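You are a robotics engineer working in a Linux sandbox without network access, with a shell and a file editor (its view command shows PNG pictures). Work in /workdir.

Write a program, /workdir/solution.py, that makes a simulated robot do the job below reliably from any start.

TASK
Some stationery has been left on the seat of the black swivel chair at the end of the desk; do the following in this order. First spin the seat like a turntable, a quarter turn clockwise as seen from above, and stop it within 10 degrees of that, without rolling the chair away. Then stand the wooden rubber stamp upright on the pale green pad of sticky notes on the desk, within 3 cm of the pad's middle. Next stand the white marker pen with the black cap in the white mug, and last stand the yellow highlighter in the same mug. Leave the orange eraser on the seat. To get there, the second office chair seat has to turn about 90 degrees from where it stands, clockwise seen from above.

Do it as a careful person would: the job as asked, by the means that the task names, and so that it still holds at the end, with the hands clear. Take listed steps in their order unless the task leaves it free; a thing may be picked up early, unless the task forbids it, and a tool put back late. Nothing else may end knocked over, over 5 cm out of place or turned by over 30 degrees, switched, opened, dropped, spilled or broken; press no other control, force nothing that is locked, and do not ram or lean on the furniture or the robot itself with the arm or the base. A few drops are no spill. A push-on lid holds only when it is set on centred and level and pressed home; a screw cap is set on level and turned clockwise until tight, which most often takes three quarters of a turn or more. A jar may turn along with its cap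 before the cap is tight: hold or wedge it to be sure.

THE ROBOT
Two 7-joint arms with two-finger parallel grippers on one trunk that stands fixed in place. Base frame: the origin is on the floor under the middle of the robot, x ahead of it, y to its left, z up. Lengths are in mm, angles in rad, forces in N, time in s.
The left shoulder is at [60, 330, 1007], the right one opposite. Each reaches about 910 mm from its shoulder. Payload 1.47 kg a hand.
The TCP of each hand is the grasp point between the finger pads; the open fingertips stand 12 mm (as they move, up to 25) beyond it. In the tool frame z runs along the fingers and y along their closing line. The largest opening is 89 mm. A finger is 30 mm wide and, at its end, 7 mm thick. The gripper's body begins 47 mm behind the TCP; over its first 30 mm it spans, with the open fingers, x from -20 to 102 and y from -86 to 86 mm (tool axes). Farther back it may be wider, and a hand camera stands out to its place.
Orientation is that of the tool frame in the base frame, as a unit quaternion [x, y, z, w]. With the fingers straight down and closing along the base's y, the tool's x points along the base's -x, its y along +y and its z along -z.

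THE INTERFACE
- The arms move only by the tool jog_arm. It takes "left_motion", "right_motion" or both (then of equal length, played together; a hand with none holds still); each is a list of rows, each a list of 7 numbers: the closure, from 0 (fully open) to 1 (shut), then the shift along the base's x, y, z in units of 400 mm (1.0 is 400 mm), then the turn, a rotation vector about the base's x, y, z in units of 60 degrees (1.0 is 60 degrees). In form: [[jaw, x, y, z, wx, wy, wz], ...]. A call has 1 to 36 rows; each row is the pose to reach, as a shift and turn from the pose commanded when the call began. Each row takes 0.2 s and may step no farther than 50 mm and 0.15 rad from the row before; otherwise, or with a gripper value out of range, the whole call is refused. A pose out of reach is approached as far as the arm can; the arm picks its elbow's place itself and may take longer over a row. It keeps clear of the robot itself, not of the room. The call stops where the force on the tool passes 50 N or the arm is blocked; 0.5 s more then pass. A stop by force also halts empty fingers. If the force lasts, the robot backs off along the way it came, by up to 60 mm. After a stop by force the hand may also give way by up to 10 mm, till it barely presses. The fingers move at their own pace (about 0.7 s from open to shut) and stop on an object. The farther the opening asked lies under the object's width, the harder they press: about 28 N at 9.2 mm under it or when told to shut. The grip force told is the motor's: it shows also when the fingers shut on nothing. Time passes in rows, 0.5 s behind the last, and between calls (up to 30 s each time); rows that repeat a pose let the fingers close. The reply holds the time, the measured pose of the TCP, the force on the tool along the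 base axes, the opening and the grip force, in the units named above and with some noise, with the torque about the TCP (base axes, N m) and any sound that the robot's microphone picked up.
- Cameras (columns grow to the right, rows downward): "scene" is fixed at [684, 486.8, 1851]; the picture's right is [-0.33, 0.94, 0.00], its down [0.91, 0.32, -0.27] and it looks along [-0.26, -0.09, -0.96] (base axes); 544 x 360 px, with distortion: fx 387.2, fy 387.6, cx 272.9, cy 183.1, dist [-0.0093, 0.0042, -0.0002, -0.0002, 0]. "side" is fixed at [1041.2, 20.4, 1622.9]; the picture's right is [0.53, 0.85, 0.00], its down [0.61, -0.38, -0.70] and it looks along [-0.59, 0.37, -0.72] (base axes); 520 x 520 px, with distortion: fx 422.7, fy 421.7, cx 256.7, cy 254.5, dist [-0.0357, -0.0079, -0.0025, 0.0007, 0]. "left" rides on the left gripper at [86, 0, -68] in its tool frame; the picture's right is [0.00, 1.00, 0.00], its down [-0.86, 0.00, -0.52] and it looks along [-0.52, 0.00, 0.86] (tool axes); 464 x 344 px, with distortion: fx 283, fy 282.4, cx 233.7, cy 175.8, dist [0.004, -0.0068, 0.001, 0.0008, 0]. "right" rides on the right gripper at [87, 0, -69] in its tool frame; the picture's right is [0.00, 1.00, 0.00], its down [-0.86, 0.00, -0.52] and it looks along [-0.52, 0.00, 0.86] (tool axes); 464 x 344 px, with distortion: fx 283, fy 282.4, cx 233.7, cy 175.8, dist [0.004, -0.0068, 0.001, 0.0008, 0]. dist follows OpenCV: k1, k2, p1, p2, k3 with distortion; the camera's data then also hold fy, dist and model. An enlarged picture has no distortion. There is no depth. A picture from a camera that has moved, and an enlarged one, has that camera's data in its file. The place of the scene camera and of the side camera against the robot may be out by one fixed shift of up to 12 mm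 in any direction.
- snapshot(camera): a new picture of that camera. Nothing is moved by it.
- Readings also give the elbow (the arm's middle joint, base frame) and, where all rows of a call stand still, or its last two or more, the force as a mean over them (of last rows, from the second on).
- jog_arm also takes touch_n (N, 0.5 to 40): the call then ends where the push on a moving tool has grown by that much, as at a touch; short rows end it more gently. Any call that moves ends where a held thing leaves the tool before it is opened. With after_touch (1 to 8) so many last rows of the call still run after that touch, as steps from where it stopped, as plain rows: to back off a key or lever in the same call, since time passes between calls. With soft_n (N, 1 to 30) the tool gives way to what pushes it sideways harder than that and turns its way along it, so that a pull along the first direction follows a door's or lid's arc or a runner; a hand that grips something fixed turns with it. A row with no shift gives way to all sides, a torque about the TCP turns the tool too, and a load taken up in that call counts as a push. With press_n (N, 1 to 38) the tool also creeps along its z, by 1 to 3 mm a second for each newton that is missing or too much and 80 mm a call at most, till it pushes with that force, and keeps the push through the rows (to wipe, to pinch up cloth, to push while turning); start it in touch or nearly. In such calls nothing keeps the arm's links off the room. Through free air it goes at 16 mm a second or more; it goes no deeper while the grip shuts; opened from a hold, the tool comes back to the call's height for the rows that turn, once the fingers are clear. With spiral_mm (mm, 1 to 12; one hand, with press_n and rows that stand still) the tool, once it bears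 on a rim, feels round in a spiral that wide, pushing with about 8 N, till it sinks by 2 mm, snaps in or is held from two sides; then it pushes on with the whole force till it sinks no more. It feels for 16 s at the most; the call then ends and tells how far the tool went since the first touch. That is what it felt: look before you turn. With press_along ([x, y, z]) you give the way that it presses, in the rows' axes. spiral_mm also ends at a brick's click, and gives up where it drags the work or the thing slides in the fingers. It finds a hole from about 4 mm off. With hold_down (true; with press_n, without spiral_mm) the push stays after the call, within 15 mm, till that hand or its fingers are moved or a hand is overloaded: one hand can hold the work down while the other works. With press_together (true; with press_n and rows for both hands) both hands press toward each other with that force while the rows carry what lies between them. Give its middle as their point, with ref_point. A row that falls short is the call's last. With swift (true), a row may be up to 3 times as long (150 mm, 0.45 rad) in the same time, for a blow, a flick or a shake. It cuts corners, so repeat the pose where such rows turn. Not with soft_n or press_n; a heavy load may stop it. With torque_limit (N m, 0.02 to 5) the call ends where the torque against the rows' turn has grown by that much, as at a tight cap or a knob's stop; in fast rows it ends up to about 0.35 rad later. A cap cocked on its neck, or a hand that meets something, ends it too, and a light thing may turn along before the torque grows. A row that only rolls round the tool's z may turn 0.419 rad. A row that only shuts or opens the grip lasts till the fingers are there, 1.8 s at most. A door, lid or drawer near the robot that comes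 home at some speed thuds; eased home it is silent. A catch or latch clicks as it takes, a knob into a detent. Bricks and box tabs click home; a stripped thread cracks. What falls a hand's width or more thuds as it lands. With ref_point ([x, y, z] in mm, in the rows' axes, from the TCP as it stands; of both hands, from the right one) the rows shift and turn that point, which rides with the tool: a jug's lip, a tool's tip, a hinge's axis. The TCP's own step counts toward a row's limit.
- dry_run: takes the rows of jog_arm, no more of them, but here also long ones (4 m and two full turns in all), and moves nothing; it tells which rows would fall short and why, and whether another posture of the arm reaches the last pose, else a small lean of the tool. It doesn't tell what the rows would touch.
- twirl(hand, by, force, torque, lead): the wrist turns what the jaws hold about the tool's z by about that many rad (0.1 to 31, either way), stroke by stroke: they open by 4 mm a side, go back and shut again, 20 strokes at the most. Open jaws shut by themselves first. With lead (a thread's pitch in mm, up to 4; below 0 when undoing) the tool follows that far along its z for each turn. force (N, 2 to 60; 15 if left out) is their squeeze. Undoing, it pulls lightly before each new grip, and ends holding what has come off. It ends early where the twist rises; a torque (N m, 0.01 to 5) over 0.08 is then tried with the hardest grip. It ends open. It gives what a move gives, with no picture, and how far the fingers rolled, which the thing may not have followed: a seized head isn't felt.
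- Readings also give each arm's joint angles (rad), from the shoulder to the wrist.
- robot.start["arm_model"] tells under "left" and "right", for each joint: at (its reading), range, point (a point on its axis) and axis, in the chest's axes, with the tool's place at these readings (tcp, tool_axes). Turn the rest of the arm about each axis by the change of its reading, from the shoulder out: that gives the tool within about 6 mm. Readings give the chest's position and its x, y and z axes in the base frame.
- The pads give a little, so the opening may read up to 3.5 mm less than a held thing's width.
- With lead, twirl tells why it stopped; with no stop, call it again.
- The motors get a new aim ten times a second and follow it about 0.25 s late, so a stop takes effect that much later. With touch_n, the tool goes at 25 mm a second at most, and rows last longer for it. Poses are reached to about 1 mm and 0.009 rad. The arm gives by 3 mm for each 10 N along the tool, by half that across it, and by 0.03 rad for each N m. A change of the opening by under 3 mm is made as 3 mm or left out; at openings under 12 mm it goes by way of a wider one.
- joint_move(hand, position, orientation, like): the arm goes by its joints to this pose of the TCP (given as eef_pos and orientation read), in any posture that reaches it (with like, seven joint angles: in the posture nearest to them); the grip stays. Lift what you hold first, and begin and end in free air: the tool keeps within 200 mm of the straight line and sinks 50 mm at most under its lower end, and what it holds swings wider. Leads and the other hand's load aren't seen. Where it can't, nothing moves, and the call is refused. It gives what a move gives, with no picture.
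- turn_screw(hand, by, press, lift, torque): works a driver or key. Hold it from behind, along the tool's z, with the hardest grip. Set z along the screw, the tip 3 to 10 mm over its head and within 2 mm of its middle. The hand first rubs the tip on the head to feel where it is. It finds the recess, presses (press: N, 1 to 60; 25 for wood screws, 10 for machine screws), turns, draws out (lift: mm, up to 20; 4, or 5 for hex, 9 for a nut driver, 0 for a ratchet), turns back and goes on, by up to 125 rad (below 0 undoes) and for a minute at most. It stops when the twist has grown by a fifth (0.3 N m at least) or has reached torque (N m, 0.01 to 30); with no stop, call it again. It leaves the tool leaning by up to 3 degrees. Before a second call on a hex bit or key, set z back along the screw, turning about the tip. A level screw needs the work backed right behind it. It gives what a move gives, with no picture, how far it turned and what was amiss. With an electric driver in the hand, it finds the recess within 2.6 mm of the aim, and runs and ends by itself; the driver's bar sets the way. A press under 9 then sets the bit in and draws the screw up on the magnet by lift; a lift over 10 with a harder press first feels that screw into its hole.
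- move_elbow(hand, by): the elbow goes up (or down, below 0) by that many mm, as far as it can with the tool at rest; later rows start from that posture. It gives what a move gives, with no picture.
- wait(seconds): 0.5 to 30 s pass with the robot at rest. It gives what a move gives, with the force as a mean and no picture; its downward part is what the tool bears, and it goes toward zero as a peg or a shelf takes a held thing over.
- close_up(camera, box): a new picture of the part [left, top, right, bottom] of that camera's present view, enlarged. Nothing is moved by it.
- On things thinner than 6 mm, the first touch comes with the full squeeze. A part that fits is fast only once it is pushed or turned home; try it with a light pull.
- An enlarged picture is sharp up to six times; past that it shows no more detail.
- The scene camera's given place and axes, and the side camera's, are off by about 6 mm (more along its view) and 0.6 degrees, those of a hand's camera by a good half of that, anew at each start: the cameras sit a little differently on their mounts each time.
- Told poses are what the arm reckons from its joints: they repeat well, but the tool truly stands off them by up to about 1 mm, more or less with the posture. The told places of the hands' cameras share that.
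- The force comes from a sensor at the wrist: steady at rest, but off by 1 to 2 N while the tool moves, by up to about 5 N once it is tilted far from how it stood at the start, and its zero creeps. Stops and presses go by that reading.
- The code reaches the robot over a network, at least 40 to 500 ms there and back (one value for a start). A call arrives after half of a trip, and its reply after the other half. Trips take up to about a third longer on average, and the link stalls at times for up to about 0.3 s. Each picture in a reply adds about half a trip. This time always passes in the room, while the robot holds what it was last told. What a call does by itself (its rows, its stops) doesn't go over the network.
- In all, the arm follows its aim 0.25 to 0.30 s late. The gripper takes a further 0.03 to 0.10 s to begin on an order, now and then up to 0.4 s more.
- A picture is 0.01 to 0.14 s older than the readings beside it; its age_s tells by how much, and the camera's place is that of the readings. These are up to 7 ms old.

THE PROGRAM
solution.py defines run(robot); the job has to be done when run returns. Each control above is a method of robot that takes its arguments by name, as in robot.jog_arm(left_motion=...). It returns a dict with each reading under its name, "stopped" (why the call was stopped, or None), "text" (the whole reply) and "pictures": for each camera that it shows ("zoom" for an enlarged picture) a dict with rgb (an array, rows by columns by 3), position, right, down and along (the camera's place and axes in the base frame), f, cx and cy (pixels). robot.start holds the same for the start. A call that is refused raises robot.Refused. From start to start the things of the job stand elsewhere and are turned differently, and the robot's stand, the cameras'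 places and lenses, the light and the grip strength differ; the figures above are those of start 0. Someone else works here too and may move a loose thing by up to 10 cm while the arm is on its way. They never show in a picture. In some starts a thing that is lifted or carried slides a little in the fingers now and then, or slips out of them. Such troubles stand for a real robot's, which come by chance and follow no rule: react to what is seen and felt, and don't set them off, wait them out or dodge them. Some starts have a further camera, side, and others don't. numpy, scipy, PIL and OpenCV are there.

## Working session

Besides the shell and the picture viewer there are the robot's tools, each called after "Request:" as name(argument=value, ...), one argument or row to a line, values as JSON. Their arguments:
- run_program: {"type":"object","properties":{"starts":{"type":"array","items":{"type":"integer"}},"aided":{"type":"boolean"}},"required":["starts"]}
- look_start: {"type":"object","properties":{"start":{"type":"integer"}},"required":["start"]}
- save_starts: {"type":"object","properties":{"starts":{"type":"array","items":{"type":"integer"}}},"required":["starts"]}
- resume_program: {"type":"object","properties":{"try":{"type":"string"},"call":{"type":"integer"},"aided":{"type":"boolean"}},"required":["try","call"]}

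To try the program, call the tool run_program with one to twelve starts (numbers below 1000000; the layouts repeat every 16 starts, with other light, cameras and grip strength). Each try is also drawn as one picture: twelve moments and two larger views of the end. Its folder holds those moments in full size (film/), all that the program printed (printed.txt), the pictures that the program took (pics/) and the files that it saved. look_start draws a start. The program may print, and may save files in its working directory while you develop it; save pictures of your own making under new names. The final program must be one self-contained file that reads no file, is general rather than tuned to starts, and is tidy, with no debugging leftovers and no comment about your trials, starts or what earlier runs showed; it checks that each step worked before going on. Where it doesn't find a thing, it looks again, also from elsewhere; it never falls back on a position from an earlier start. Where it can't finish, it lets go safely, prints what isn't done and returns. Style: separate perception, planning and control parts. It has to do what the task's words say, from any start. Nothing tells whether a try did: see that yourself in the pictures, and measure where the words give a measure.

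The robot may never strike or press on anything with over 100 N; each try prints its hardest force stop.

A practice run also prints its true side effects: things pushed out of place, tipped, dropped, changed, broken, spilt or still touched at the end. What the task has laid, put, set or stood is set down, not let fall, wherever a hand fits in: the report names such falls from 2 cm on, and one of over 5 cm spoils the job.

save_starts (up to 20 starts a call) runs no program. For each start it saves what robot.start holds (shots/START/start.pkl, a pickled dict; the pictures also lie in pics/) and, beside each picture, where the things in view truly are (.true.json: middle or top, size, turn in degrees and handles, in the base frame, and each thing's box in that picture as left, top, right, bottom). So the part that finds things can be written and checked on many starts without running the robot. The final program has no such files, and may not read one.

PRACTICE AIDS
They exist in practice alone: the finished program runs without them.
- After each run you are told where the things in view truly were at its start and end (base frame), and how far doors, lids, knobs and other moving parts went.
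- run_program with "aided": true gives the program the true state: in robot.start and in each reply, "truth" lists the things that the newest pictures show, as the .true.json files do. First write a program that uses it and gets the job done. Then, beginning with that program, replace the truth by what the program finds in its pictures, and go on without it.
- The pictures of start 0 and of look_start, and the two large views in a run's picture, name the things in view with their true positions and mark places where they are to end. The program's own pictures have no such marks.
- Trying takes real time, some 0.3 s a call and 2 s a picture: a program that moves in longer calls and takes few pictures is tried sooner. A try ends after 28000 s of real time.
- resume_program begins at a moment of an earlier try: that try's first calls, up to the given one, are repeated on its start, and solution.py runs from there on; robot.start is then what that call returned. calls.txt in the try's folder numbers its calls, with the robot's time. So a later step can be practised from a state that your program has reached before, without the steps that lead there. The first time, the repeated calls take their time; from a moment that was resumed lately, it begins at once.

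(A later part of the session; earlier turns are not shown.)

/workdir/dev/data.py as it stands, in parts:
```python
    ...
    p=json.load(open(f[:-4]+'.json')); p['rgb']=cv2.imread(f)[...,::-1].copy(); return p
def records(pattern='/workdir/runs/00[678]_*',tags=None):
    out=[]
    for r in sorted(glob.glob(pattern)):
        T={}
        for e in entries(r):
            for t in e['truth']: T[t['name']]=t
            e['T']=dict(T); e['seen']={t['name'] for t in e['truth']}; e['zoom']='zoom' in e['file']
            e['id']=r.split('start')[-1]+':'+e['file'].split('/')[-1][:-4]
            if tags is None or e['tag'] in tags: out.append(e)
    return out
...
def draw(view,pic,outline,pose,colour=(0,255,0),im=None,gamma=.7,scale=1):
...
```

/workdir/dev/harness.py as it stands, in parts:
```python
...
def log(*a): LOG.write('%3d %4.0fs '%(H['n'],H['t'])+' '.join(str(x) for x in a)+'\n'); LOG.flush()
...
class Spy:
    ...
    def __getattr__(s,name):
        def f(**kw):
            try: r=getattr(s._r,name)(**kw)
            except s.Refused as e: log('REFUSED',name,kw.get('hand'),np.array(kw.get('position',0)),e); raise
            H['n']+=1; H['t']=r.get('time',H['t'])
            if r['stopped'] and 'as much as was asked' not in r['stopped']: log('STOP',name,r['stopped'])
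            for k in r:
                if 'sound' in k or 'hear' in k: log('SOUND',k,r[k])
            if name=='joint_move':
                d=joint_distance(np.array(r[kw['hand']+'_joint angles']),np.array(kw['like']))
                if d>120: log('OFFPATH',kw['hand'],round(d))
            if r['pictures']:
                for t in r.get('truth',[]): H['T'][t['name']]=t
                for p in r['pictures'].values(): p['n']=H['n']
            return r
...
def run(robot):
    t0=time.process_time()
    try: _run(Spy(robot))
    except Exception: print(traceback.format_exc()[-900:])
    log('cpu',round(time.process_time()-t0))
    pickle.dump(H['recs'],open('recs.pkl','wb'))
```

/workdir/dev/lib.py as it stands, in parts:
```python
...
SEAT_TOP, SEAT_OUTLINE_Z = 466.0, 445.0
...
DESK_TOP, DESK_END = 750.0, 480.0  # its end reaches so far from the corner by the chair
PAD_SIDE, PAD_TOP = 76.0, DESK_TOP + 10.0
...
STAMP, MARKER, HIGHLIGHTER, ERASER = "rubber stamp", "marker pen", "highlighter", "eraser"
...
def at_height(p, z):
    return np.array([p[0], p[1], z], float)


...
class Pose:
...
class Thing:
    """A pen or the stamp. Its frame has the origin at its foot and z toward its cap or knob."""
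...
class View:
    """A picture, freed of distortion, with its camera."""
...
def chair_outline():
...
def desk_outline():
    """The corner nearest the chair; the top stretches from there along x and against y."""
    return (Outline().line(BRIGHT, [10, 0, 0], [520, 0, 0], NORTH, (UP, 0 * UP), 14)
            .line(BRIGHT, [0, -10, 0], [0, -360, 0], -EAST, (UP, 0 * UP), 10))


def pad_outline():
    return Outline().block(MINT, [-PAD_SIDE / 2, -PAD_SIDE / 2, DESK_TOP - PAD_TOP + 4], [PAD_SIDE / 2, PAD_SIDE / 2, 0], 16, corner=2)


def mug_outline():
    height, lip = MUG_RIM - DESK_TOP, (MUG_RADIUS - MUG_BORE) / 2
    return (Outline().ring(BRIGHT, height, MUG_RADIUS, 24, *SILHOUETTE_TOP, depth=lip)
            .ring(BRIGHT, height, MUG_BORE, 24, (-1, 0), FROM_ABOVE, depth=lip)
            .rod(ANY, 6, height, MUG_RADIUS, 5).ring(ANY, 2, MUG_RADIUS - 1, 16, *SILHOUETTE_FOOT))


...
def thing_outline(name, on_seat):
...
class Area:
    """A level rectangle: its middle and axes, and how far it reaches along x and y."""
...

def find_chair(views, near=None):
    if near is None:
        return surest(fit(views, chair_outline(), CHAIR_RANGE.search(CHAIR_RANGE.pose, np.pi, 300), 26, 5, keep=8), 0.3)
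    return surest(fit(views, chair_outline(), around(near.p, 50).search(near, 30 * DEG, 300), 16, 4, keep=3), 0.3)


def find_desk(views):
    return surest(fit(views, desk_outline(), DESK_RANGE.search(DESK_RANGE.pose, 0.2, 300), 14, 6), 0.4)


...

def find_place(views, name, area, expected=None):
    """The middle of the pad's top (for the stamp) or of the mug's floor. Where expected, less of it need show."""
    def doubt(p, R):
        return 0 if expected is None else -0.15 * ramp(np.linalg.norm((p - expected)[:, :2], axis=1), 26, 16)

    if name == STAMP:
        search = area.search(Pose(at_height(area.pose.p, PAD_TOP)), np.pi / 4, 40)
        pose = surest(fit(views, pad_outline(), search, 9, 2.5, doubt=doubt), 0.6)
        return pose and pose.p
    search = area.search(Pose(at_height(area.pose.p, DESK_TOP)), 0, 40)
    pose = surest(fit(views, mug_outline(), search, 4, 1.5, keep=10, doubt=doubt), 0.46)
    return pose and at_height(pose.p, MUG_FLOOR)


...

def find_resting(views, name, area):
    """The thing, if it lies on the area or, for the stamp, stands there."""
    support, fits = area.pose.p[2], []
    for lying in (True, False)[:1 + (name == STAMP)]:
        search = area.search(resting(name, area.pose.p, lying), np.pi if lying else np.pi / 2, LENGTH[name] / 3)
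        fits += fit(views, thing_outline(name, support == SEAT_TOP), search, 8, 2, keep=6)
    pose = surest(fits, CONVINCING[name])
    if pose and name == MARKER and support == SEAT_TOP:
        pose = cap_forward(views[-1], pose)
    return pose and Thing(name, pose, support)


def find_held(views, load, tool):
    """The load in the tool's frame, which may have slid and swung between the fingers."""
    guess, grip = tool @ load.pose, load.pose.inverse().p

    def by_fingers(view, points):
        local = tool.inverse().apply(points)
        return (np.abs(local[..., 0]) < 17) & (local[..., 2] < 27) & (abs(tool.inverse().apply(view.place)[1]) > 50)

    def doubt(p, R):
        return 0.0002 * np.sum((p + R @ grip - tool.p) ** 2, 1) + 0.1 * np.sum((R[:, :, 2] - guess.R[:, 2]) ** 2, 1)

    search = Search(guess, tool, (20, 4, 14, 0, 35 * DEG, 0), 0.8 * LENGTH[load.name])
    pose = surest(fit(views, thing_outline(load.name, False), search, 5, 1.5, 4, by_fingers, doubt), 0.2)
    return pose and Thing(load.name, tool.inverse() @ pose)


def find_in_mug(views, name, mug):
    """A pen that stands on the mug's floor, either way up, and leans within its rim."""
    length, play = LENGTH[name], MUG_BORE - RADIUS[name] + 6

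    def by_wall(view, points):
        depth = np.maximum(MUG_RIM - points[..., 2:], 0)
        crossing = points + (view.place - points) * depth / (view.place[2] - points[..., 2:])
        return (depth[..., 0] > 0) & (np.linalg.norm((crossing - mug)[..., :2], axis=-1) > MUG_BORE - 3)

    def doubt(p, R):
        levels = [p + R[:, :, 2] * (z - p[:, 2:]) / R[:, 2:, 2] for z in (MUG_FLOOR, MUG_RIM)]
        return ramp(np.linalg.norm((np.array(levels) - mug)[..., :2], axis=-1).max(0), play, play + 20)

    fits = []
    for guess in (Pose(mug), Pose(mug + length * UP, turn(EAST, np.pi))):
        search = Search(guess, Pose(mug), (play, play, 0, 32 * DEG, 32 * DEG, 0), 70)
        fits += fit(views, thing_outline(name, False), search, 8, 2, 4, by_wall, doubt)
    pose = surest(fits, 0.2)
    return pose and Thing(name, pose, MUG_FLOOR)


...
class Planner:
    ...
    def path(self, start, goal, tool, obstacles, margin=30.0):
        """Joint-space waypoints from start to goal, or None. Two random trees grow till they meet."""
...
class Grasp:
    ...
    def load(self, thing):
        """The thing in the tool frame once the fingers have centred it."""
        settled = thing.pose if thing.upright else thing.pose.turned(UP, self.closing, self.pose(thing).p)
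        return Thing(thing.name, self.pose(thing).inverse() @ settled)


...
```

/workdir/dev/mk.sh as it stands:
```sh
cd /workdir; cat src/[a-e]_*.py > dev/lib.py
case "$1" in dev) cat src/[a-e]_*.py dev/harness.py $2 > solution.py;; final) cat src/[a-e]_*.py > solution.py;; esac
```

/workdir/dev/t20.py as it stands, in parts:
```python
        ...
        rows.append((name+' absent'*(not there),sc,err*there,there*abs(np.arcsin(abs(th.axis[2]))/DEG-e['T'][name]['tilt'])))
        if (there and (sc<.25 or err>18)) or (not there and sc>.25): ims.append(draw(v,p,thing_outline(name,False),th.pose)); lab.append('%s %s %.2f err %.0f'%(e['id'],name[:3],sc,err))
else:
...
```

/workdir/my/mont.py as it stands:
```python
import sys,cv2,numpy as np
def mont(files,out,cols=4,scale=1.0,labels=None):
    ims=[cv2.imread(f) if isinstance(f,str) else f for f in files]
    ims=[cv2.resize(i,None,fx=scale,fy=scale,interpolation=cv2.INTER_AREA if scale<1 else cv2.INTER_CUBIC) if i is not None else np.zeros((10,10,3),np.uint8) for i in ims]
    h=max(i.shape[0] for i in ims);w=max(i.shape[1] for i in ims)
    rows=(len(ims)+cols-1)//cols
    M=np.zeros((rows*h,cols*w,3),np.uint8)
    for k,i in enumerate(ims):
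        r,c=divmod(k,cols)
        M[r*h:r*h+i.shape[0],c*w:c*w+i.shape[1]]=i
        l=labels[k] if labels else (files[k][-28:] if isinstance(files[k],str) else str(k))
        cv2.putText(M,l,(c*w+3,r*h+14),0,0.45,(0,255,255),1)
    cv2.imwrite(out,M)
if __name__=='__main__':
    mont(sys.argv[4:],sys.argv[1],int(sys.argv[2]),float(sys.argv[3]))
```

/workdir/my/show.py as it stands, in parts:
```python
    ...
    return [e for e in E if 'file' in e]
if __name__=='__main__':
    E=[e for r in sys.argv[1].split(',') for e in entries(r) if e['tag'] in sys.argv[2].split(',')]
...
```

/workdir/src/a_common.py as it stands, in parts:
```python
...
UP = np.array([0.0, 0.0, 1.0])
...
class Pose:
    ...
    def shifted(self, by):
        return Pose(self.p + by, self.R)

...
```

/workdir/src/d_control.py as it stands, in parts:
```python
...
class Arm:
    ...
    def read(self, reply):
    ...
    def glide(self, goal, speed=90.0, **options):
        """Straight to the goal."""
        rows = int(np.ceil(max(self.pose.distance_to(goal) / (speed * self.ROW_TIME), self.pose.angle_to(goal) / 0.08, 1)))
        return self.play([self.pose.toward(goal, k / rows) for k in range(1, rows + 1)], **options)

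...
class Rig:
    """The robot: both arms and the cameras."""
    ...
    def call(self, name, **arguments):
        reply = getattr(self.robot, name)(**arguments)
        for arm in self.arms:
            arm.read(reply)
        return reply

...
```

```bash
cd /workdir; cat > dev/recs.py <<'E'
import sys,pickle,glob,cv2,numpy as np
sys.path.insert(0,'/workdir/dev')
from lib import *
from data import draw, mont
np.set_printoptions(precision=1,suppress=True,linewidth=220)
def un(x):
    if isinstance(x,tuple) and x and isinstance(x[0],str):
        if x[0]=='View': v=View(x[1]); v.pic=x[1]; return v
        if x[0]=='Pose': return Pose(x[1],x[2])
        if x[0]=='Thing': return Thing(x[1],un(x[2]),x[3])
        if x[0]=='Area': return Area(un(x[1]),x[2])
    if isinstance(x,list): return [un(y) for y in x]
    return x
def recs(pattern,fn=None,name=None):
    for d in sorted(glob.glob('/workdir/runs/'+pattern)):
        try: R=pickle.load(open(d+'/recs.pkl','rb'))
        except FileNotFoundError: continue
        for r in R:
            if fn and r['fn']!=fn: continue
            a=r['args']
            nm=a[1] if len(a)>1 and isinstance(a[1],str) else (a[1][1] if r['fn']=='find_held' else '')
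            if name and nm not in name: continue
            r['id']=d.split('/')[-1].replace('_start',':')+':%d'%r['n']; r['name']=nm
            yield r
def outline_for(r):
    fn=r['fn']
    if fn=='find_chair': return chair_outline()
    if fn=='find_desk': return desk_outline()
    if fn=='find_place': return pad_outline() if r['name']==STAMP else mug_outline()
    if fn=='find_resting': return thing_outline(r['name'],un(r['args'][2]).pose.p[2]==SEAT_TOP)
    if fn in('find_held','find_in_mug'): return thing_outline(r['name'],False)
def show(r,scale=1,res='result',gamma=.7):
    a=un(r['args']); views=a[0] if isinstance(a[0],list) else [a[0]]; res=un(r['result']) if isinstance(res,str) else res
    ims=[]
    for v in views:
        pose=None
        if res is not None:
            pose=res.pose if isinstance(res,Thing) else res if isinstance(res,Pose) else Pose(at_height(res,PAD_TOP if r['name']==STAMP else DESK_TOP))
            if r['fn']=='find_held': pose=a[2]@pose
        s=scale*464/v.size[0]
        ims.append(draw(v,v.pic,outline_for(r) if pose is not None else None,pose,scale=s,gamma=gamma))
    return ims
if __name__=='__main__':
    # recs.py pattern fn n1,n2,.. [scale] [cols]
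    ims=[];L=[]
    ns=None if sys.argv[3]=='all' else [int(x) for x in sys.argv[3].split(',')]
    seen=set()
    for r in recs(sys.argv[1],'find_'+sys.argv[2].split('/')[0]):
        if '/' in sys.argv[2] and not r['name'].startswith(sys.argv[2].split('/')[1]): continue
        if ns is None or r['n'] in ns:
            for im in show(r,float(sys.argv[4]) if len(sys.argv)>4 else 1): ims.append(im); L.append('%s %s %.2f'%(r['id'],r['name'][:6],r['score']))
    mont(ims,'/tmp/a.png',int(sys.argv[5]) if len(sys.argv)>5 else 3,1.0,L)
E
sh dev/mk.sh; python3 dev/recs.py 011_start0 resting/marker 41,77,81,84 1.5 2
```

```text
(no output)
```

View /tmp/a.png

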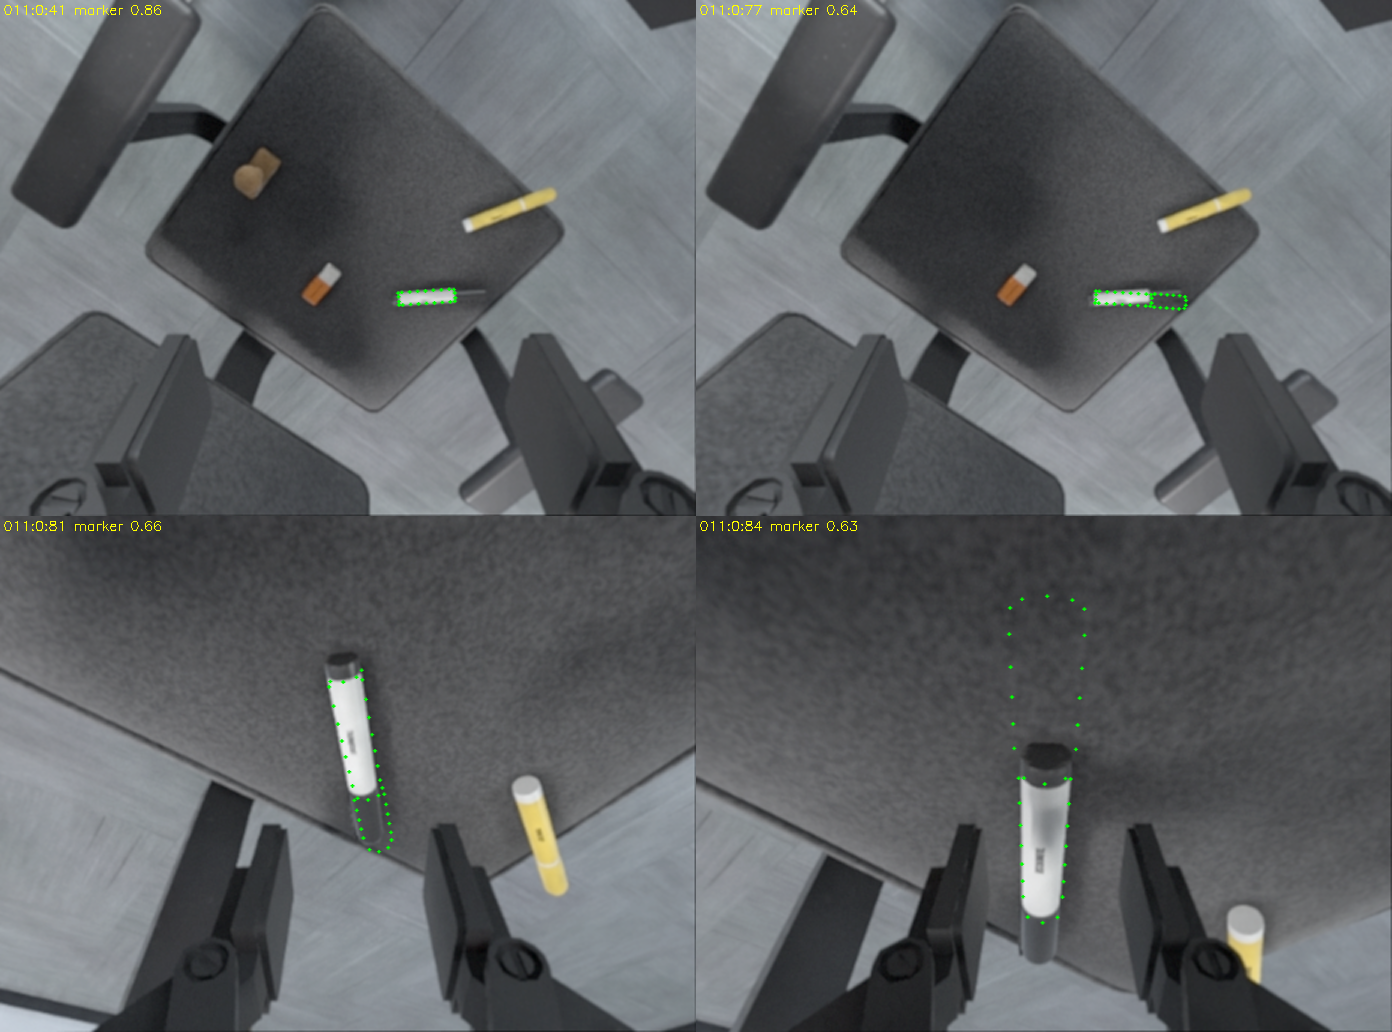

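```bash
cd /workdir; cat > dev/x1.py <<'E'

def run(robot):
    robot=Spy(robot); rig=Rig(robot); L,A=rig.arms
    log('q',np.round(A.q,2).tolist(),'lim',A.kin.limits.round(2).tolist(),A.pose.p,A.pose.R.round(2).tolist())
    log([ (t['name'],t['centre']) for t in robot.start.get('truth',[])])
    A.closure=1.0
    def jm(pose,like=None,tag=''):
        kw=dict(hand='right',position=pose.p.tolist(),orientation=Rotation.from_matrix(pose.R).as_quat().tolist())
        if like is not None: kw['like']=like.tolist()
        try: r=rig.call('joint_move',**kw); log('OK',tag,A.pose.p,np.round(A.q,2).tolist()); return True
        except robot.Refused as e: log('NO',tag); return False
    home=A.pose; q0=A.q
    jm(A.pose,A.q,'stay')
    jm(A.pose.shifted(10*UP),A.q,'up10')
    jm(A.pose.shifted(60*UP),None,'up60 nolike')
    for k in range(4):
        A.glide(home.shifted(UP*20*(k+1)))
        if jm(A.pose.shifted(20*UP),A.q,'from +%d'%(20*(k+1))): break
    A.glide(home)
    for d in ([-30,0,0],[30,0,0],[0,30,0],[0,-30,0],[-60,0,0]):
        A.glide(home.shifted(np.array(d,float)))
        jm(A.pose.shifted(10*UP),A.q,'from %s'%d)
E
sh dev/mk.sh dev dev/x1.py
```

```text
(no output)
```

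Request:
resume_program(
  try="011_start13",
  call=110,
  aided=true,
)

```text
start 13: the program crashed; ended at 189 s after 0 calls; force stops 0; side effects: marker is still touched; picture: runs/012_start13/film.png
truly, at the start (base frame, mm): second office chair seat middle [600.0, 350.0, 591.0], turned to 90.0 degrees (shut 0.0, open 90.0); rubber stamp middle [761.0, 248.0, 505.0], turned -90.0 degrees; sticky notes middle [462.0, -327.0, 755.0], turned -65.0 degrees; marker pen middle [547.0, 124.0, 475.0], turned -79.0 degrees; mug middle [634.0, -417.0, 797.0], turned 158.0 degrees; highlighter middle [702.0, 337.0, 474.0], turned 102.0 degrees
truly, at the end (base frame, mm): second office chair seat middle [700.0, 249.0, 591.0], turned to -0.5 degrees (shut 0.0, open 90.0); rubber stamp middle [463.0, -324.0, 799.0], turned -170.0 degrees; sticky notes middle [462.0, -327.0, 755.0], turned -65.0 degrees; marker pen middle [654.0, -481.0, 927.0], turned 4.0 degrees; mug middle [634.0, -417.0, 797.0], turned 158.0 degrees; highlighter middle [686.0, 147.0, 474.0], turned 11.0 degrees; green bin ring middle [875.0, -404.0, 938.0], turned -90.0 degrees; wafer wrapper middle [570.0, -593.0, 756.0], turned -39.0 degrees; red bin middle [875.0, -404.0, 849.0], turned -90.0 degrees
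truly, parts that move: second office chair seat turns from 0 (shut) to 90 (open) degrees: 90 at the start, -0.5 to 90 on the way, -0.5 at the end
Traceback (most recent call last):
  File "solution.py", line 1715, in run
    robot=Spy(robot); rig=Rig(robot); L,A=rig.arms
                          ~~~^^^^^^^
  File "solution.py", line 1211, in __init__
    self.first_views = {arm: View(robot.start["pictures"][arm.side]) for arm in self.arms}
                                  ~~~~~~~~~~~~~~~~~~~~~~~^^^^^^^^^^
KeyError: 'left'
```

```bash
cd /workdir; sed -i 's/^    robot=Spy(robot); rig=Rig(robot); L,A=rig.arms/    robot=Spy(robot); robot.start["pictures"]={s:robot.snapshot(camera=s)["pictures"][s] for s in ("left","right")}; rig=Rig(robot); L,A=rig.arms/' dev/x1.py; sh dev/mk.sh dev dev/x1.py
```

```text
(no output)
```

Request:
resume_program(
  try="011_start13",
  call=110,
  aided=true,
)

```text
start 13: the program crashed; ended at 193 s after 5 calls; force stops 0; side effects: marker is still touched; picture: runs/013_start13/film.png
truly, at the start (base frame, mm): second office chair seat middle [600.0, 350.0, 591.0], turned to 90.0 degrees (shut 0.0, open 90.0); rubber stamp middle [761.0, 248.0, 505.0], turned -90.0 degrees; sticky notes middle [462.0, -327.0, 755.0], turned -65.0 degrees; marker pen middle [547.0, 124.0, 475.0], turned -79.0 degrees; mug middle [634.0, -417.0, 797.0], turned 158.0 degrees; highlighter middle [702.0, 337.0, 474.0], turned 102.0 degrees
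truly, at the end (base frame, mm): second office chair seat middle [700.0, 249.0, 591.0], turned to -0.5 degrees (shut 0.0, open 90.0); rubber stamp middle [463.0, -324.0, 799.0], turned -170.0 degrees; sticky notes middle [462.0, -327.0, 755.0], turned -65.0 degrees; marker pen middle [654.0, -480.0, 997.0], turned 4.0 degrees; mug middle [634.0, -417.0, 797.0], turned 158.0 degrees; highlighter middle [686.0, 147.0, 474.0], turned 11.0 degrees; green bin ring middle [875.0, -404.0, 938.0], turned -90.0 degrees; red bin middle [875.0, -404.0, 849.0], turned -90.0 degrees; wafer wrapper middle [570.0, -593.0, 756.0], turned -39.0 degrees
truly, parts that move: second office chair seat turns from 0 (shut) to 90 (open) degrees: 90 at the start, -0.5 to 90 on the way, -0.5 at the end
Traceback (most recent call last):
  File "solution.py", line 1727, in run
    jm(A.pose.shifted(60*UP),None,'up60 nolike')
    ~~^^^^^^^^^^^^^^^^^^^^^^^^^^^^^^^^^^^^^^^^^^
  File "solution.py", line 1722, in jm
    try: r=rig.call('joint_move',**kw); log('OK',tag,A.pose.p,np.round(A.q,2).tolist()); return True
           ~~~~~~~~^^^^^^^^^^^^^^^^^^^
  File "solution.py", line 1215, in call
    reply = getattr(self.robot, name)(**arguments)
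  File "solution.py", line 1642, in f
    d=joint_distance(np.array(r[kw['hand']+'_joint angles']),np.array(kw['like']))
                                                                      ~~^^^^^^^^
KeyError: 'like'
```

```bash
cd /workdir; cat runs/013_start13/log.txt | cut -c1-400
```

```text
  2    0s q [-0.02, 0.22, -0.52, 2.12, -1.33, -0.44, 1.13] lim [[-3.05, 3.05], [-2.02, 2.06], [-3.05, 3.05], [-0.05, 3.16], [-3.05, 3.05], [-1.66, 3.11], [-3.05, 3.05]] [ 645.8 -478.5  991.7] [[0.58, -0.08, 0.81], [-0.05, -1.0, -0.06], [0.81, -0.0, -0.58]]
  2    0s [('second office chair seat', [700.0, 249.0, 591.0]), ('rubber stamp', [463.0, -324.0, 799.0]), ('sticky notes', [462.0, -327.0, 755.0]), ('marker pen', [654.0, -481.0, 927.0]), ('mug', [634.0, -417.0, 797.0]), ('highlighter', [686.0, 147.0, 474.0]), ('green bin ring', [875.0, -404.0, 938.0]), ('wafer wrapper', [570.0, -593.0, 756.0]), ('red bin', [875.0, -404.0, 849.0])]
  3  191s OK stay [ 645.7 -478.3  991.9] [-0.02, 0.22, -0.52, 2.12, -1.33, -0.44, 1.13]
  4  192s OK up10 [ 645.6 -477.8 1001.6] [-0.04, 0.21, -0.51, 2.09, -1.44, -0.43, 1.23]
```

```bash
cd /workdir; python3 - <<'E'
import re
s=open('dev/harness.py').read()
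s=s.replace("""            try: r=getattr(s._r,name)(**kw)
            except s.Refused as e: log('REFUSED',name,kw.get('hand'),np.array(kw.get('position',0)),e); raise
""","""            q0=H.get('q',{}).get(kw.get('hand'))
            r2=lambda x: np.round(x,2).tolist() if x is not None else None
            try: r=getattr(s._r,name)(**kw)
            except s.Refused as e:
                log('REFUSED',name,kw.get('hand'),np.array(kw.get('position',0)),e,'from',r2(q0),'like',r2(kw.get('like')))
                H.setdefault('jm',[]).append(dict(n=H['n'],q0=q0,kw=kw,q=None)); raise
            if 'left_joint angles' in r: H['q']={k:r[k+'_joint angles'] for k in ('left','right')}
""")
s=s.replace("""            if name=='joint_move':
""","""            if name=='joint_move' and 'like' in kw:
                H.setdefault('jm',[]).append(dict(n=H['n'],q0=q0,kw=kw,q=H['q'][kw['hand']]))
""")
s=s.replace("log('OFFPATH',kw['hand'],round(d))","log('OFFPATH',kw['hand'],round(d),'from',r2(q0),'like',r2(kw['like']),'got',r2(H['q'][kw['hand']]))")
s=s.replace("    pickle.dump(H['recs'],open('recs.pkl','wb'))","    pickle.dump(H['recs'],open('recs.pkl','wb')); pickle.dump(H.get('jm',[]),open('jm.pkl','wb'))")
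open('dev/harness.py','w').write(s)
E
sh dev/mk.sh dev
```

```text
(no output)
```

Request:
run_program(
  starts=[13],
  aided=true,
)

```text
start 13: the program ran to its end; ended at 1242 s after 855 calls; force stops 0; side effects: none; picture: runs/014_start13/film.png
truly, at the start (base frame, mm): second office chair seat middle [600.0, 350.0, 591.0], turned to 90.0 degrees (shut 0.0, open 90.0); rubber stamp middle [761.0, 248.0, 505.0], turned -90.0 degrees; sticky notes middle [462.0, -327.0, 755.0], turned -65.0 degrees; marker pen middle [547.0, 124.0, 475.0], turned -79.0 degrees; mug middle [634.0, -417.0, 797.0], turned 158.0 degrees; highlighter middle [702.0, 337.0, 474.0], turned 102.0 degrees
truly, at the end (base frame, mm): second office chair seat middle [700.0, 249.0, 591.0], turned to -0.5 degrees (shut 0.0, open 90.0); rubber stamp middle [460.0, -328.0, 799.0], turned -128.0 degrees; sticky notes middle [462.0, -327.0, 755.0], turned -65.0 degrees; marker pen middle [426.0, -193.0, 759.0], turned 0.0 degrees; mug middle [636.0, -418.0, 797.0], turned 159.0 degrees; highlighter middle [686.0, 147.0, 474.0], turned 11.0 degrees
truly, parts that move: second office chair seat turns from 0 (shut) to 90 (open) degrees: 90 at the start, -0.5 to 90.1 on the way, -0.5 at the end
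Trying again: setting the marker pen down failed 8 times
Trying again: setting the marker pen down failed 8 times
Trying again: the right arm has no room for it
Trying again: setting the marker pen down failed 8 times
Trying again: the right arm has no room for it
Trying again: the right arm has no room for it
Trying again: setting the marker pen down failed 8 times
Trying again: setting the marker pen down failed 8 times
Stopped, as moving the marker pen failed 8 times. Not done: marker pen, highlighter.
```

```bash
cd /workdir; grep -E "REFUSED|OFFPATH|PRINT" runs/014_start13/log.txt | cut -c1-300
```

```text
  4   13s OFFPATH right 1419 from [0.43, -0.65, -0.02, 1.88, -0.14, 1.51, -1.07] like [0.19, -1.13, -0.13, 2.49, -0.3, 0.98, 0.24] got [-1.06, -0.73, 0.28, 2.01, -2.42, -1.2, 2.42]
 12   30s OFFPATH left 1382 from [0.38, -0.81, -0.42, 2.04, -0.27, 1.46, -1.15] like [0.42, -1.26, -0.12, 2.62, -0.29, 0.98, 0.24] got [-0.78, -0.82, 0.23, 2.18, -2.4, -1.16, 2.34]
 72  128s OFFPATH left 183 from [0.64, 0.08, -0.09, 2.02, -0.05, 0.72, 1.34] like [0.23, 0.05, -0.14, 2.03, -0.09, 1.24, 2.68] got [0.42, 0.05, -0.34, 2.02, -0.08, 1.24, 2.66]
 86  152s REFUSED joint_move right [ 648.7 -422.8 1035.2] it found no way there; nothing moved from [0.7, 0.65, -0.13, 1.8, 0.37, -0.16, -1.32] like [0.31, 0.15, -0.17, 2.13, 1.37, -0.48, -1.02]
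102  170s REFUSED joint_move right [ 679.4 -486.4 1049.1] it found no way there; nothing moved from [0.03, 0.19, -0.51, 2.18, -1.22, -0.48, 0.88] like [-0.03, 0.11, -0.3, 2.11, -0.61, -0.01, 0.44]
102  170s REFUSED joint_move right [ 679.5 -486.3 1051.4] it found no way there; nothing moved from [0.03, 0.19, -0.51, 2.18, -1.22, -0.48, 0.88] like [0.1, 0.11, -0.42, 2.11, -0.6, -0.01, 0.43]
102  170s REFUSED joint_move right [ 679.4 -486.4 1047.9] it found no way there; nothing moved from [0.03, 0.19, -0.51, 2.18, -1.22, -0.48, 0.88] like [-0.11, 0.11, -0.21, 2.11, -0.61, -0.01, 0.44]
102  170s REFUSED joint_move right [ 679.3 -486.4 1046.5] it found no way there; nothing moved from [0.03, 0.19, -0.51, 2.18, -1.22, -0.48, 0.88] like [-0.23, 0.11, -0.09, 2.11, -0.62, -0.01, 0.45]
102  170s REFUSED joint_move right [ 680.8 -472.4 1043.3] it found no way there; nothing moved from [0.03, 0.19, -0.51, 2.18, -1.22, -0.48, 0.88] like [0.08, 0.12, -0.39, 2.1, -0.77, 0.02, 0.7]
134  206s REFUSED joint_move right [ 652.6 -425.  1035.3] it found no way there; nothing moved from [-0.39, 0.13, 0.05, 2.02, -0.39, 0.11, 0.02] like [-0.57, 0.16, 0.12, 2.12, -1.35, -0.48, 1.01]
134  206s REFUSED joint_move right [ 652.6 -425.  1035.3] it found no way there; nothing moved from [-0.39, 0.13, 0.05, 2.02, -0.39, 0.11, 0.02] like [0.07, 0.19, -0.58, 2.1, -1.35, -0.58, 1.09]
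153  230s PRINT Trying again: setting the marker pen down failed 8 times
154  232s OFFPATH left 167 from [-0.66, -0.23, -0.04, 1.46, -0.01, 1.92, -1.74] like [-0.1, -0.02, 0.25, 1.54, -0.1, 1.23, -0.81] got [-0.28, -0.02, 0.43, 1.54, -0.1, 1.23, -0.81]
157  238s OFFPATH left 200 from [0.45, 0.2, 0.55, 1.61, -0.2, 0.54, 0.12] like [0.31, -0.06, -0.04, 1.53, -0.2, 1.24, 0.33] got [0.09, -0.06, 0.17, 1.53, -0.18, 1.24, 0.32]
179  274s REFUSED joint_move right [ 604.8 -299.3  979.8] it found no way there; nothing moved from [1.09, -0.4, -0.7, 2.6, -0.48, 0.75, -2.42] like [0.56, -0.08, -0.6, 2.44, -0.67, -0.02, -0.91]
180  276s REFUSED joint_move right [ 651.3 -367.7  988.2] it found no way there; nothing moved from [0.86, -0.09, -0.8, 2.48, -0.58, 0.15, -1.34] like [0.76, 0.21, -1.03, 2.34, -0.76, -0.43, -0.2]
180  276s REFUSED joint_move right [ 657.6 -386.9  978.9] it found no way there; nothing moved from [0.86, -0.09, -0.8, 2.48, -0.58, 0.15, -1.34] like [0.77, 0.31, -1.09, 2.33, -0.73, -0.51, -0.12]
180  276s REFUSED joint_move right [ 667.7 -351.7 1019.1] it found no way there; nothing moved from [0.86, -0.09, -0.8, 2.48, -0.58, 0.15, -1.34] like [0.31, 0.15, -0.57, 2.24, -0.93, -0.41, -0.25]
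220  333s OFFPATH left 123 from [-0.66, -0.23, -0.03, 1.46, -0.0, 1.92, -1.74] like [-0.17, -0.0, -0.0, 1.55, -0.55, 1.79, -0.66] got [-0.3, 0.0, 0.13, 1.55, -0.56, 1.79, -0.66]
253  371s PRINT Trying again: setting the marker pen down failed 8 times
280  418s REFUSED joint_move right [ 603.5 -299.4  978.1] it found no way there; nothing moved from [1.08, -0.4, -0.69, 2.6, -0.48, 0.75, -2.38] like [0.56, -0.08, -0.6, 2.44, -0.67, -0.02, -0.89]
281  420s OFFPATH right 126 from [1.08, -0.4, -0.69, 2.6, -0.48, 0.75, -2.38] like [0.92, 0.01, -0.65, 2.33, 0.46, 0.03, -1.54] got [1.06, 0.02, -0.78, 2.32, 0.51, 0.04, -1.57]
281  420s REFUSED joint_move right [ 651.9 -428.5 1029. ] it found no way there; nothing moved from [1.06, 0.02, -0.78, 2.32, 0.51, 0.04, -1.57] like [0.76, 0.43, -0.6, 2.05, 1.4, -0.69, -0.69]
301  452s OFFPATH left 641 from [0.51, 0.44, -0.29, 1.84, -0.4, -0.39, -0.09] like [0.94, 0.67, -0.42, 1.95, -0.57, -1.16, 0.52] got [1.41, 1.08, -1.18, 1.88, -0.37, -1.39, 1.09]
307  458s PRINT Trying again: the right arm has no room for it
308  460s OFFPATH left 192 from [0.72, -0.02, 0.08, 1.9, 1.47, 0.31, -1.57] like [0.39, 0.03, 0.18, 1.97, 1.33, 0.72, -1.7] got [0.6, 0.02, -0.03, 1.97, 1.34, 0.72, -1.7]
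320  481s OFFPATH right 186 from [0.93, 0.2, -0.26, 2.18, -0.92, 1.15, -0.86] like [0.99, 0.05, -0.47, 2.0, -0.45, 1.36, -1.75] got [0.79, 0.04, -0.27, 2.0, -0.46, 1.36, -1.75]
332  500s REFUSED joint_move right [ 655.4 -427.2 1029. ] it found no way there; nothing moved from [0.44, 0.16, -0.51, 2.23, -0.52, 0.05, -0.51] like [0.03, 0.25, -0.5, 2.27, -0.85, -0.79, 0.6]
355  537s OFFPATH left 626 from [0.73, 0.43, -0.47, 1.81, -0.52, -0.39, 0.57] like [0.93, 0.68, -0.43, 1.93, -0.58, -1.16, 0.53] got [1.4, 1.08, -1.18, 1.87, -0.38, -1.39, 1.09]
403  600s PRINT Trying again: setting the marker pen down failed 8 times
407  608s OFFPATH left 182 from [0.49, 0.2, 0.5, 1.61, -0.18, 0.54, 0.11] like [0.33, -0.06, -0.07, 1.53, -0.19, 1.24, 0.33] got [0.13, -0.07, 0.12, 1.54, -0.16, 1.23, 0.31]
431  646s REFUSED joint_move right [ 654.1 -428.5 1029. ] it found no way there; nothing moved from [0.54, -0.12, -0.56, 2.47, -0.66, 0.0, -0.88] like [0.03, 0.25, -0.51, 2.27, -0.85, -0.79, 0.6]
431  646s REFUSED joint_move right [ 651.5 -379.   995.7] it found no way there; nothing moved from [0.54, -0.12, -0.56, 2.47, -0.66, 0.0, -0.88] like [0.56, 0.2, -0.88, 2.34, -0.78, -0.51, 0.02]
432  648s OFFPATH right 159 from [0.54, -0.12, -0.56, 2.47, -0.66, 0.0, -0.88] like [0.61, 0.06, -0.57, 2.33, 0.03, -0.23, -0.82] got [0.76, 0.07, -0.76, 2.32, -0.12, -0.23, -0.68]
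446  669s REFUSED joint_move right [ 618.4 -681.2 1013.8] it found no way there; nothing moved from [0.72, 0.43, -0.56, 2.04, 1.4, -0.7, -0.7] like [0.12, 0.3, -0.64, 1.95, 1.32, 0.11, -1.39]
479  713s PRINT Trying again: the right arm has no room for it
505  760s REFUSED joint_move right [ 607.9 -302.5  977.6] it found no way there; nothing moved from [1.06, -0.37, -0.67, 2.59, -0.46, 0.73, -2.39] like [0.54, -0.06, -0.59, 2.43, -0.65, -0.03, -0.9]
506  762s REFUSED joint_move right [ 652.8 -371.4  986.8] it found no way there; nothing moved from [0.84, -0.07, -0.78, 2.47, -0.56, 0.14, -1.33] like [0.74, 0.22, -1.02, 2.34, -0.75, -0.43, -0.19]
530  802s OFFPATH left 439 from [0.05, 1.36, 1.09, 2.02, -0.35, -0.61, -1.12] like [-0.02, 1.94, 1.5, 2.1, -0.5, -1.2, -1.63] got [0.12, 1.45, 1.15, 2.04, -0.37, -1.39, -1.09]
531  803s OFFPATH left 399 from [0.12, 1.45, 1.15, 2.04, -0.37, -1.39, -1.09] like [0.15, 1.92, 1.5, 1.75, -0.56, -1.06, -1.46] got [0.28, 1.52, 1.09, 1.68, -0.4, -1.23, -0.98]
537  813s OFFPATH left 317 from [0.88, 1.11, -0.44, 2.17, 0.37, -1.01, 0.62] like [0.73, 1.48, -0.8, 2.26, 0.93, -0.94, 1.21] got [0.99, 1.76, -0.96, 2.34, 0.82, -0.68, 1.6]
579  859s PRINT Trying again: the right arm has no room for it
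622  930s REFUSED joint_move right [ 663.  -567.3  983.3] it found no way there; nothing moved from [-0.07, 0.27, -0.4, 2.29, -0.84, -0.64, 0.52] like [-0.22, 0.23, -0.17, 2.05, -0.11, 0.14, -0.41]
622  930s REFUSED joint_move right [ 665.1 -563.   981.5] it found no way there; nothing moved from [-0.07, 0.27, -0.4, 2.29, -0.84, -0.64, 0.52] like [-0.29, 0.23, -0.09, 2.05, -0.13, 0.13, -0.4]
622  930s REFUSED joint_move right [ 657.8 -577.2  985.3] it found no way there; nothing moved from [-0.07, 0.27, -0.4, 2.29, -0.84, -0.64, 0.52] like [-0.04, 0.23, -0.36, 2.05, -0.07, 0.16, -0.43]
698 1044s PRINT Trying again: setting the marker pen down failed 8 times
699 1046s OFFPATH left 168 from [-0.66, -0.24, -0.03, 1.46, -0.01, 1.92, -1.75] like [-0.1, -0.02, 0.25, 1.54, -0.1, 1.23, -0.81] got [-0.28, -0.02, 0.43, 1.54, -0.1, 1.23, -0.82]
739 1106s REFUSED joint_move right [ 674.5 -568.8 1011.2] it found no way there; nothing moved from [-0.02, 0.25, -0.45, 2.26, -0.87, -0.76, 0.6] like [-0.24, 0.22, -0.15, 2.04, -0.11, 0.06, -0.39]
739 1106s REFUSED joint_move right [ 675.6 -566.4 1010. ] it found no way there; nothing moved from [-0.02, 0.25, -0.45, 2.26, -0.87, -0.76, 0.6] like [-0.28, 0.22, -0.1, 2.05, -0.12, 0.06, -0.38]
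739 1106s REFUSED joint_move right [ 668.4 -580.4 1014.1] it found no way there; nothing moved from [-0.02, 0.25, -0.45, 2.26, -0.87, -0.76, 0.6] like [-0.02, 0.22, -0.38, 2.04, -0.06, 0.09, -0.41]
815 1217s PRINT Trying again: setting the marker pen down failed 8 times
816 1219s OFFPATH left 167 from [-0.66, -0.23, -0.04, 1.45, -0.01, 1.92, -1.74] like [-0.1, -0.01, 0.25, 1.53, -0.1, 1.23, -0.81] got [-0.28, -0.02, 0.43, 1.54, -0.1, 1.23, -0.81]
827 1238s PRINT Stopped, as moving the marker pen failed 8 times. Not done: marker pen, highlighter.
```

```bash
cd /workdir; sed -n '/deliver marker/,/^253/p' runs/014_start13/log.txt | grep -v -E "REFUSED|OFFPATH" | cut -c1-200
```

```text
 70  122s deliver marker pen
 72  128s   at left [498. 310. 944.] cost 0.8
 73  128s    chair  0.60 [-1.6 -2.3] 0.8deg
 73  128s    resting marker pen 0.73 [-1.1 -0.3 -0. ] tilt 0 true 0
 73  128s take right marker pen 70
 75  133s   at left [ 330.  560. 1247.] cost 0.1
 78  140s   at right [396. 279. 616.] cost 5.6
 79  140s    resting marker pen 0.73 [ 0.1 -2.7 -0. ] tilt 0 true 0
 79  140s   way Grasp(by_foot=False, slant=70, closing=0.0, roll=-0.20943951023931956) cost 4.8
 82  144s    resting marker pen 0.71 [ 0.1 -3.  -0. ] tilt 0 true 0
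 83  147s   feel False [0.3 0.  0.1] [0.5 0.  0.7]
 84  148s   grip 20.9 [0.6 0.  1.1]
 85  150s stand right
 89  158s   at right [ 649. -424. 1035.] cost 1.6
 91  162s   at left [ 620. -137. 1031.] cost 1.9
 92  162s    place marker pen 0.68 [-4.7 -3.7]
 94  162s    held  0.42 est [-1.3 -1.3  2.3] guess [-0.3  2.5  1.2] tilt est 80 guess 80 true 80
 96  164s    place marker pen 0.64 [-5.4 -3.6]
 98  164s    held  0.33 est [22.   5.4  7.8] guess [-1.2 -1.   3.2] tilt est 74 guess 80 true 80
101  169s   at left [ 330.  560. 1247.] cost 0.1
104  173s   at right [ 652. -427. 1040.] cost 1.4
107  177s   at left [ 649. -136. 1031.] cost 3.5
108  177s    place marker pen 0.67 [-6.  -3.1]
110  177s    held  0.43 est [23.5 -8.9 11.8] guess [21.9 -7.1 -3.2] tilt est 82 guess 80 true 56
112  179s    place marker pen 0.67 [-5.9 -2.5]
114  179s    held  0.46 est [ 24.  -11.1  12.9] guess [23.3 -9.1 11.4] tilt est 81 guess 80 true 54
116  184s   feel True [ -0.   -0.3 101.5] [1.1 0.2 0.6]
118  186s    place marker pen 0.68 [-6.3 -2.5]
120  186s    held  0.45 est [25.3 -7.3  1. ] guess [ 26.7 -11.8  10.9] tilt est 79 guess 80 true 50
123  190s   at left [ 330.  560. 1247.] cost 0.1
124  193s   at right [ 654. -425. 1034.] cost 2.0
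127  198s   at left [ 548. -154. 1031.] cost 2.1
128  198s    place marker pen 0.66 [-4.6 -6.8]
130  198s    held  0.36 est [-1.5 -1.5  2.1] guess [23.5 11.8  0.9] tilt est 52 guess 80 true 51
133  203s   at left [ 330.  560. 1247.] cost 0.1
136  211s   at right [ 652. -424. 1035.] cost 2.2
140  219s   at left [ 670. -139. 1035.] cost 0.9
141  219s    place marker pen 0.80 [ 0.5 -2.4]
143  219s    held  0.40 est [2.4 1.8 3.5] guess [-1.8 -0.9  1.4] tilt est 77 guess 80 true 78
145  221s    place marker pen 0.77 [ 0.5 -2.3]
147  221s    held  0.43 est [19.7 11.1 22.6] guess [1.5 1.3 3.2] tilt est 68 guess 80 true 81
150  226s   at left [ 330.  560. 1247.] cost 0.0
152  229s   at right [ 655. -426. 1027.] cost 2.0
153  230s PRINT Trying again: setting the marker pen down failed 8 times
153  230s lay_down right
155  235s   at left [ 463. -225. 1173.] cost 0.3
156  235s    bare_patches  0.00 346
158  241s   at left [ 330.  560. 1247.] cost 0.1
161  246s   at right [ 400. -191.  899.] cost 5.6
163  251s   feel True [-0.4  0.  17.6] [1.5 0.2 2.1]
163  251s release right
169  260s   at right [ 326. -214. 1066.] cost 0.2
170  260s    resting marker pen 0.86 [-0.2 -3.1  0. ] tilt 0 true 18
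170  260s take right marker pen 80
172  264s   at right [ 412. -195.  898.] cost 0.6
173  264s    resting marker pen 0.83 [ 1.2 -2.5  0. ] tilt 0 true 18
173  264s   way Grasp(by_foot=False, slant=80, closing=0.0, roll=0.0) cost 0.6
176  267s    resting marker pen 0.76 [ 1.7 -2.4  0. ] tilt 0 true 18
177  270s   feel False [ 0.2 -0.1  1. ] [0.5 0.3 0.6]
178  272s   grip 20.4 [0.7 0.4 0.9]
179  274s stand right
183  282s   at right [ 655. -426. 1029.] cost 2.1
186  289s   at left [ 697. -144. 1035.] cost 4.4
187  289s    place marker pen 0.80 [-0.  -1.5]
189  289s    held  0.42 est [19.3 -2.3 10.9] guess [-1.6  0.7 -0.6] tilt est 67 guess 80 true 80
193  296s   at left [ 330.  560. 1247.] cost 0.0
195  301s   at right [ 663. -423. 1027.] cost 2.0
199  306s   at left [ 675. -111.  951.] cost 2.1
200  306s    place marker pen 0.65 [-0.3 -3.7]
202  306s    held  0.41 est [27.8 11.3 -2.7] guess [20.6  7.9 -1.4] tilt est 82 guess 80 true 49
204  308s    place marker pen 0.66 [-0.2 -2.9]
206  308s    held  0.44 est [31.4 12.8 -0.6] guess [28.1 11.7 -3.8] tilt est 81 guess 80 true 48
208  315s   feel True [-1.   0.1 68.6] [ 1.  -0.1  1.5]
210  318s    place marker pen 0.67 [-0.2 -2.9]
212  318s    held  0.38 est [37.2 14.4 -4.5] guess [31.5 13.  -1.7] tilt est 83 guess 80 true 46
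216  325s   at left [ 330.  560. 1247.] cost 0.0
218  329s   at right [ 652. -426. 1029.] cost 3.3
223  339s   at left [ 365. -296.  951.] cost 8.2
224  339s    place marker pen 0.71 [ 7.5 -3.5]
226  339s    held  0.44 est [ 12.7 -20.5  -6.9] guess [ 20.1 -33.2  -6.2] tilt est 77 guess 80 true 44
228  341s    place marker pen 0.72 [ 7.4 -2.9]
230  341s    held  0.45 est [0.5 2.6 4.9] guess [ 13.7 -21.5  -5.8] tilt est 45 guess 80 true 46
234  350s   at left [ 330.  560. 1247.] cost 0.1
236  353s   at right [ 665. -427. 1026.] cost 2.2
239  358s   at left [ 623. -139. 1031.] cost 2.8
240  358s    place marker pen 0.70 [-6.4 -2.4]
242  358s    held  0.41 est [-4.4  0.8  2.2] guess [-5.   1.5  2.9] tilt est 80 guess 80 true 79
244  360s    place marker pen 0.66 [-6.  -3.5]
246  360s    held  0.41 est [21.5  1.4 25.8] guess [-4.2  0.8  1.7] tilt est 65 guess 80 true 79
249  365s   at left [ 330.  560. 1247.] cost 0.1
252  370s   at right [ 653. -429. 1015.] cost 5.8
253  371s PRINT Trying again: setting the marker pen down failed 8 times
```

```bash
cd /workdir; python3 dev/recs.py 014_start13 held 94,98,111,115,119,123 0.75 4
```

```text
(no output)
```

View /tmp/a.png

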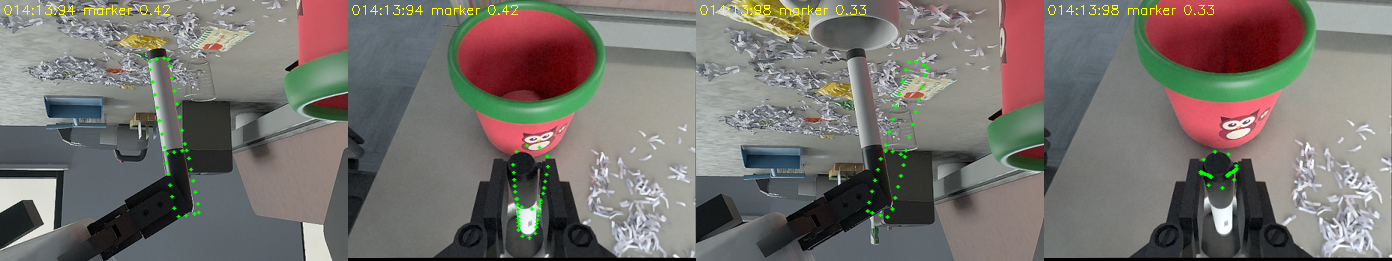

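```bash
cd /workdir; python3 dev/recs.py 014_start13 held 94,98,110,114,130,143,147,189 0.75 4; cp /tmp/a.png /tmp/b.png
```

```text
(no output)
```

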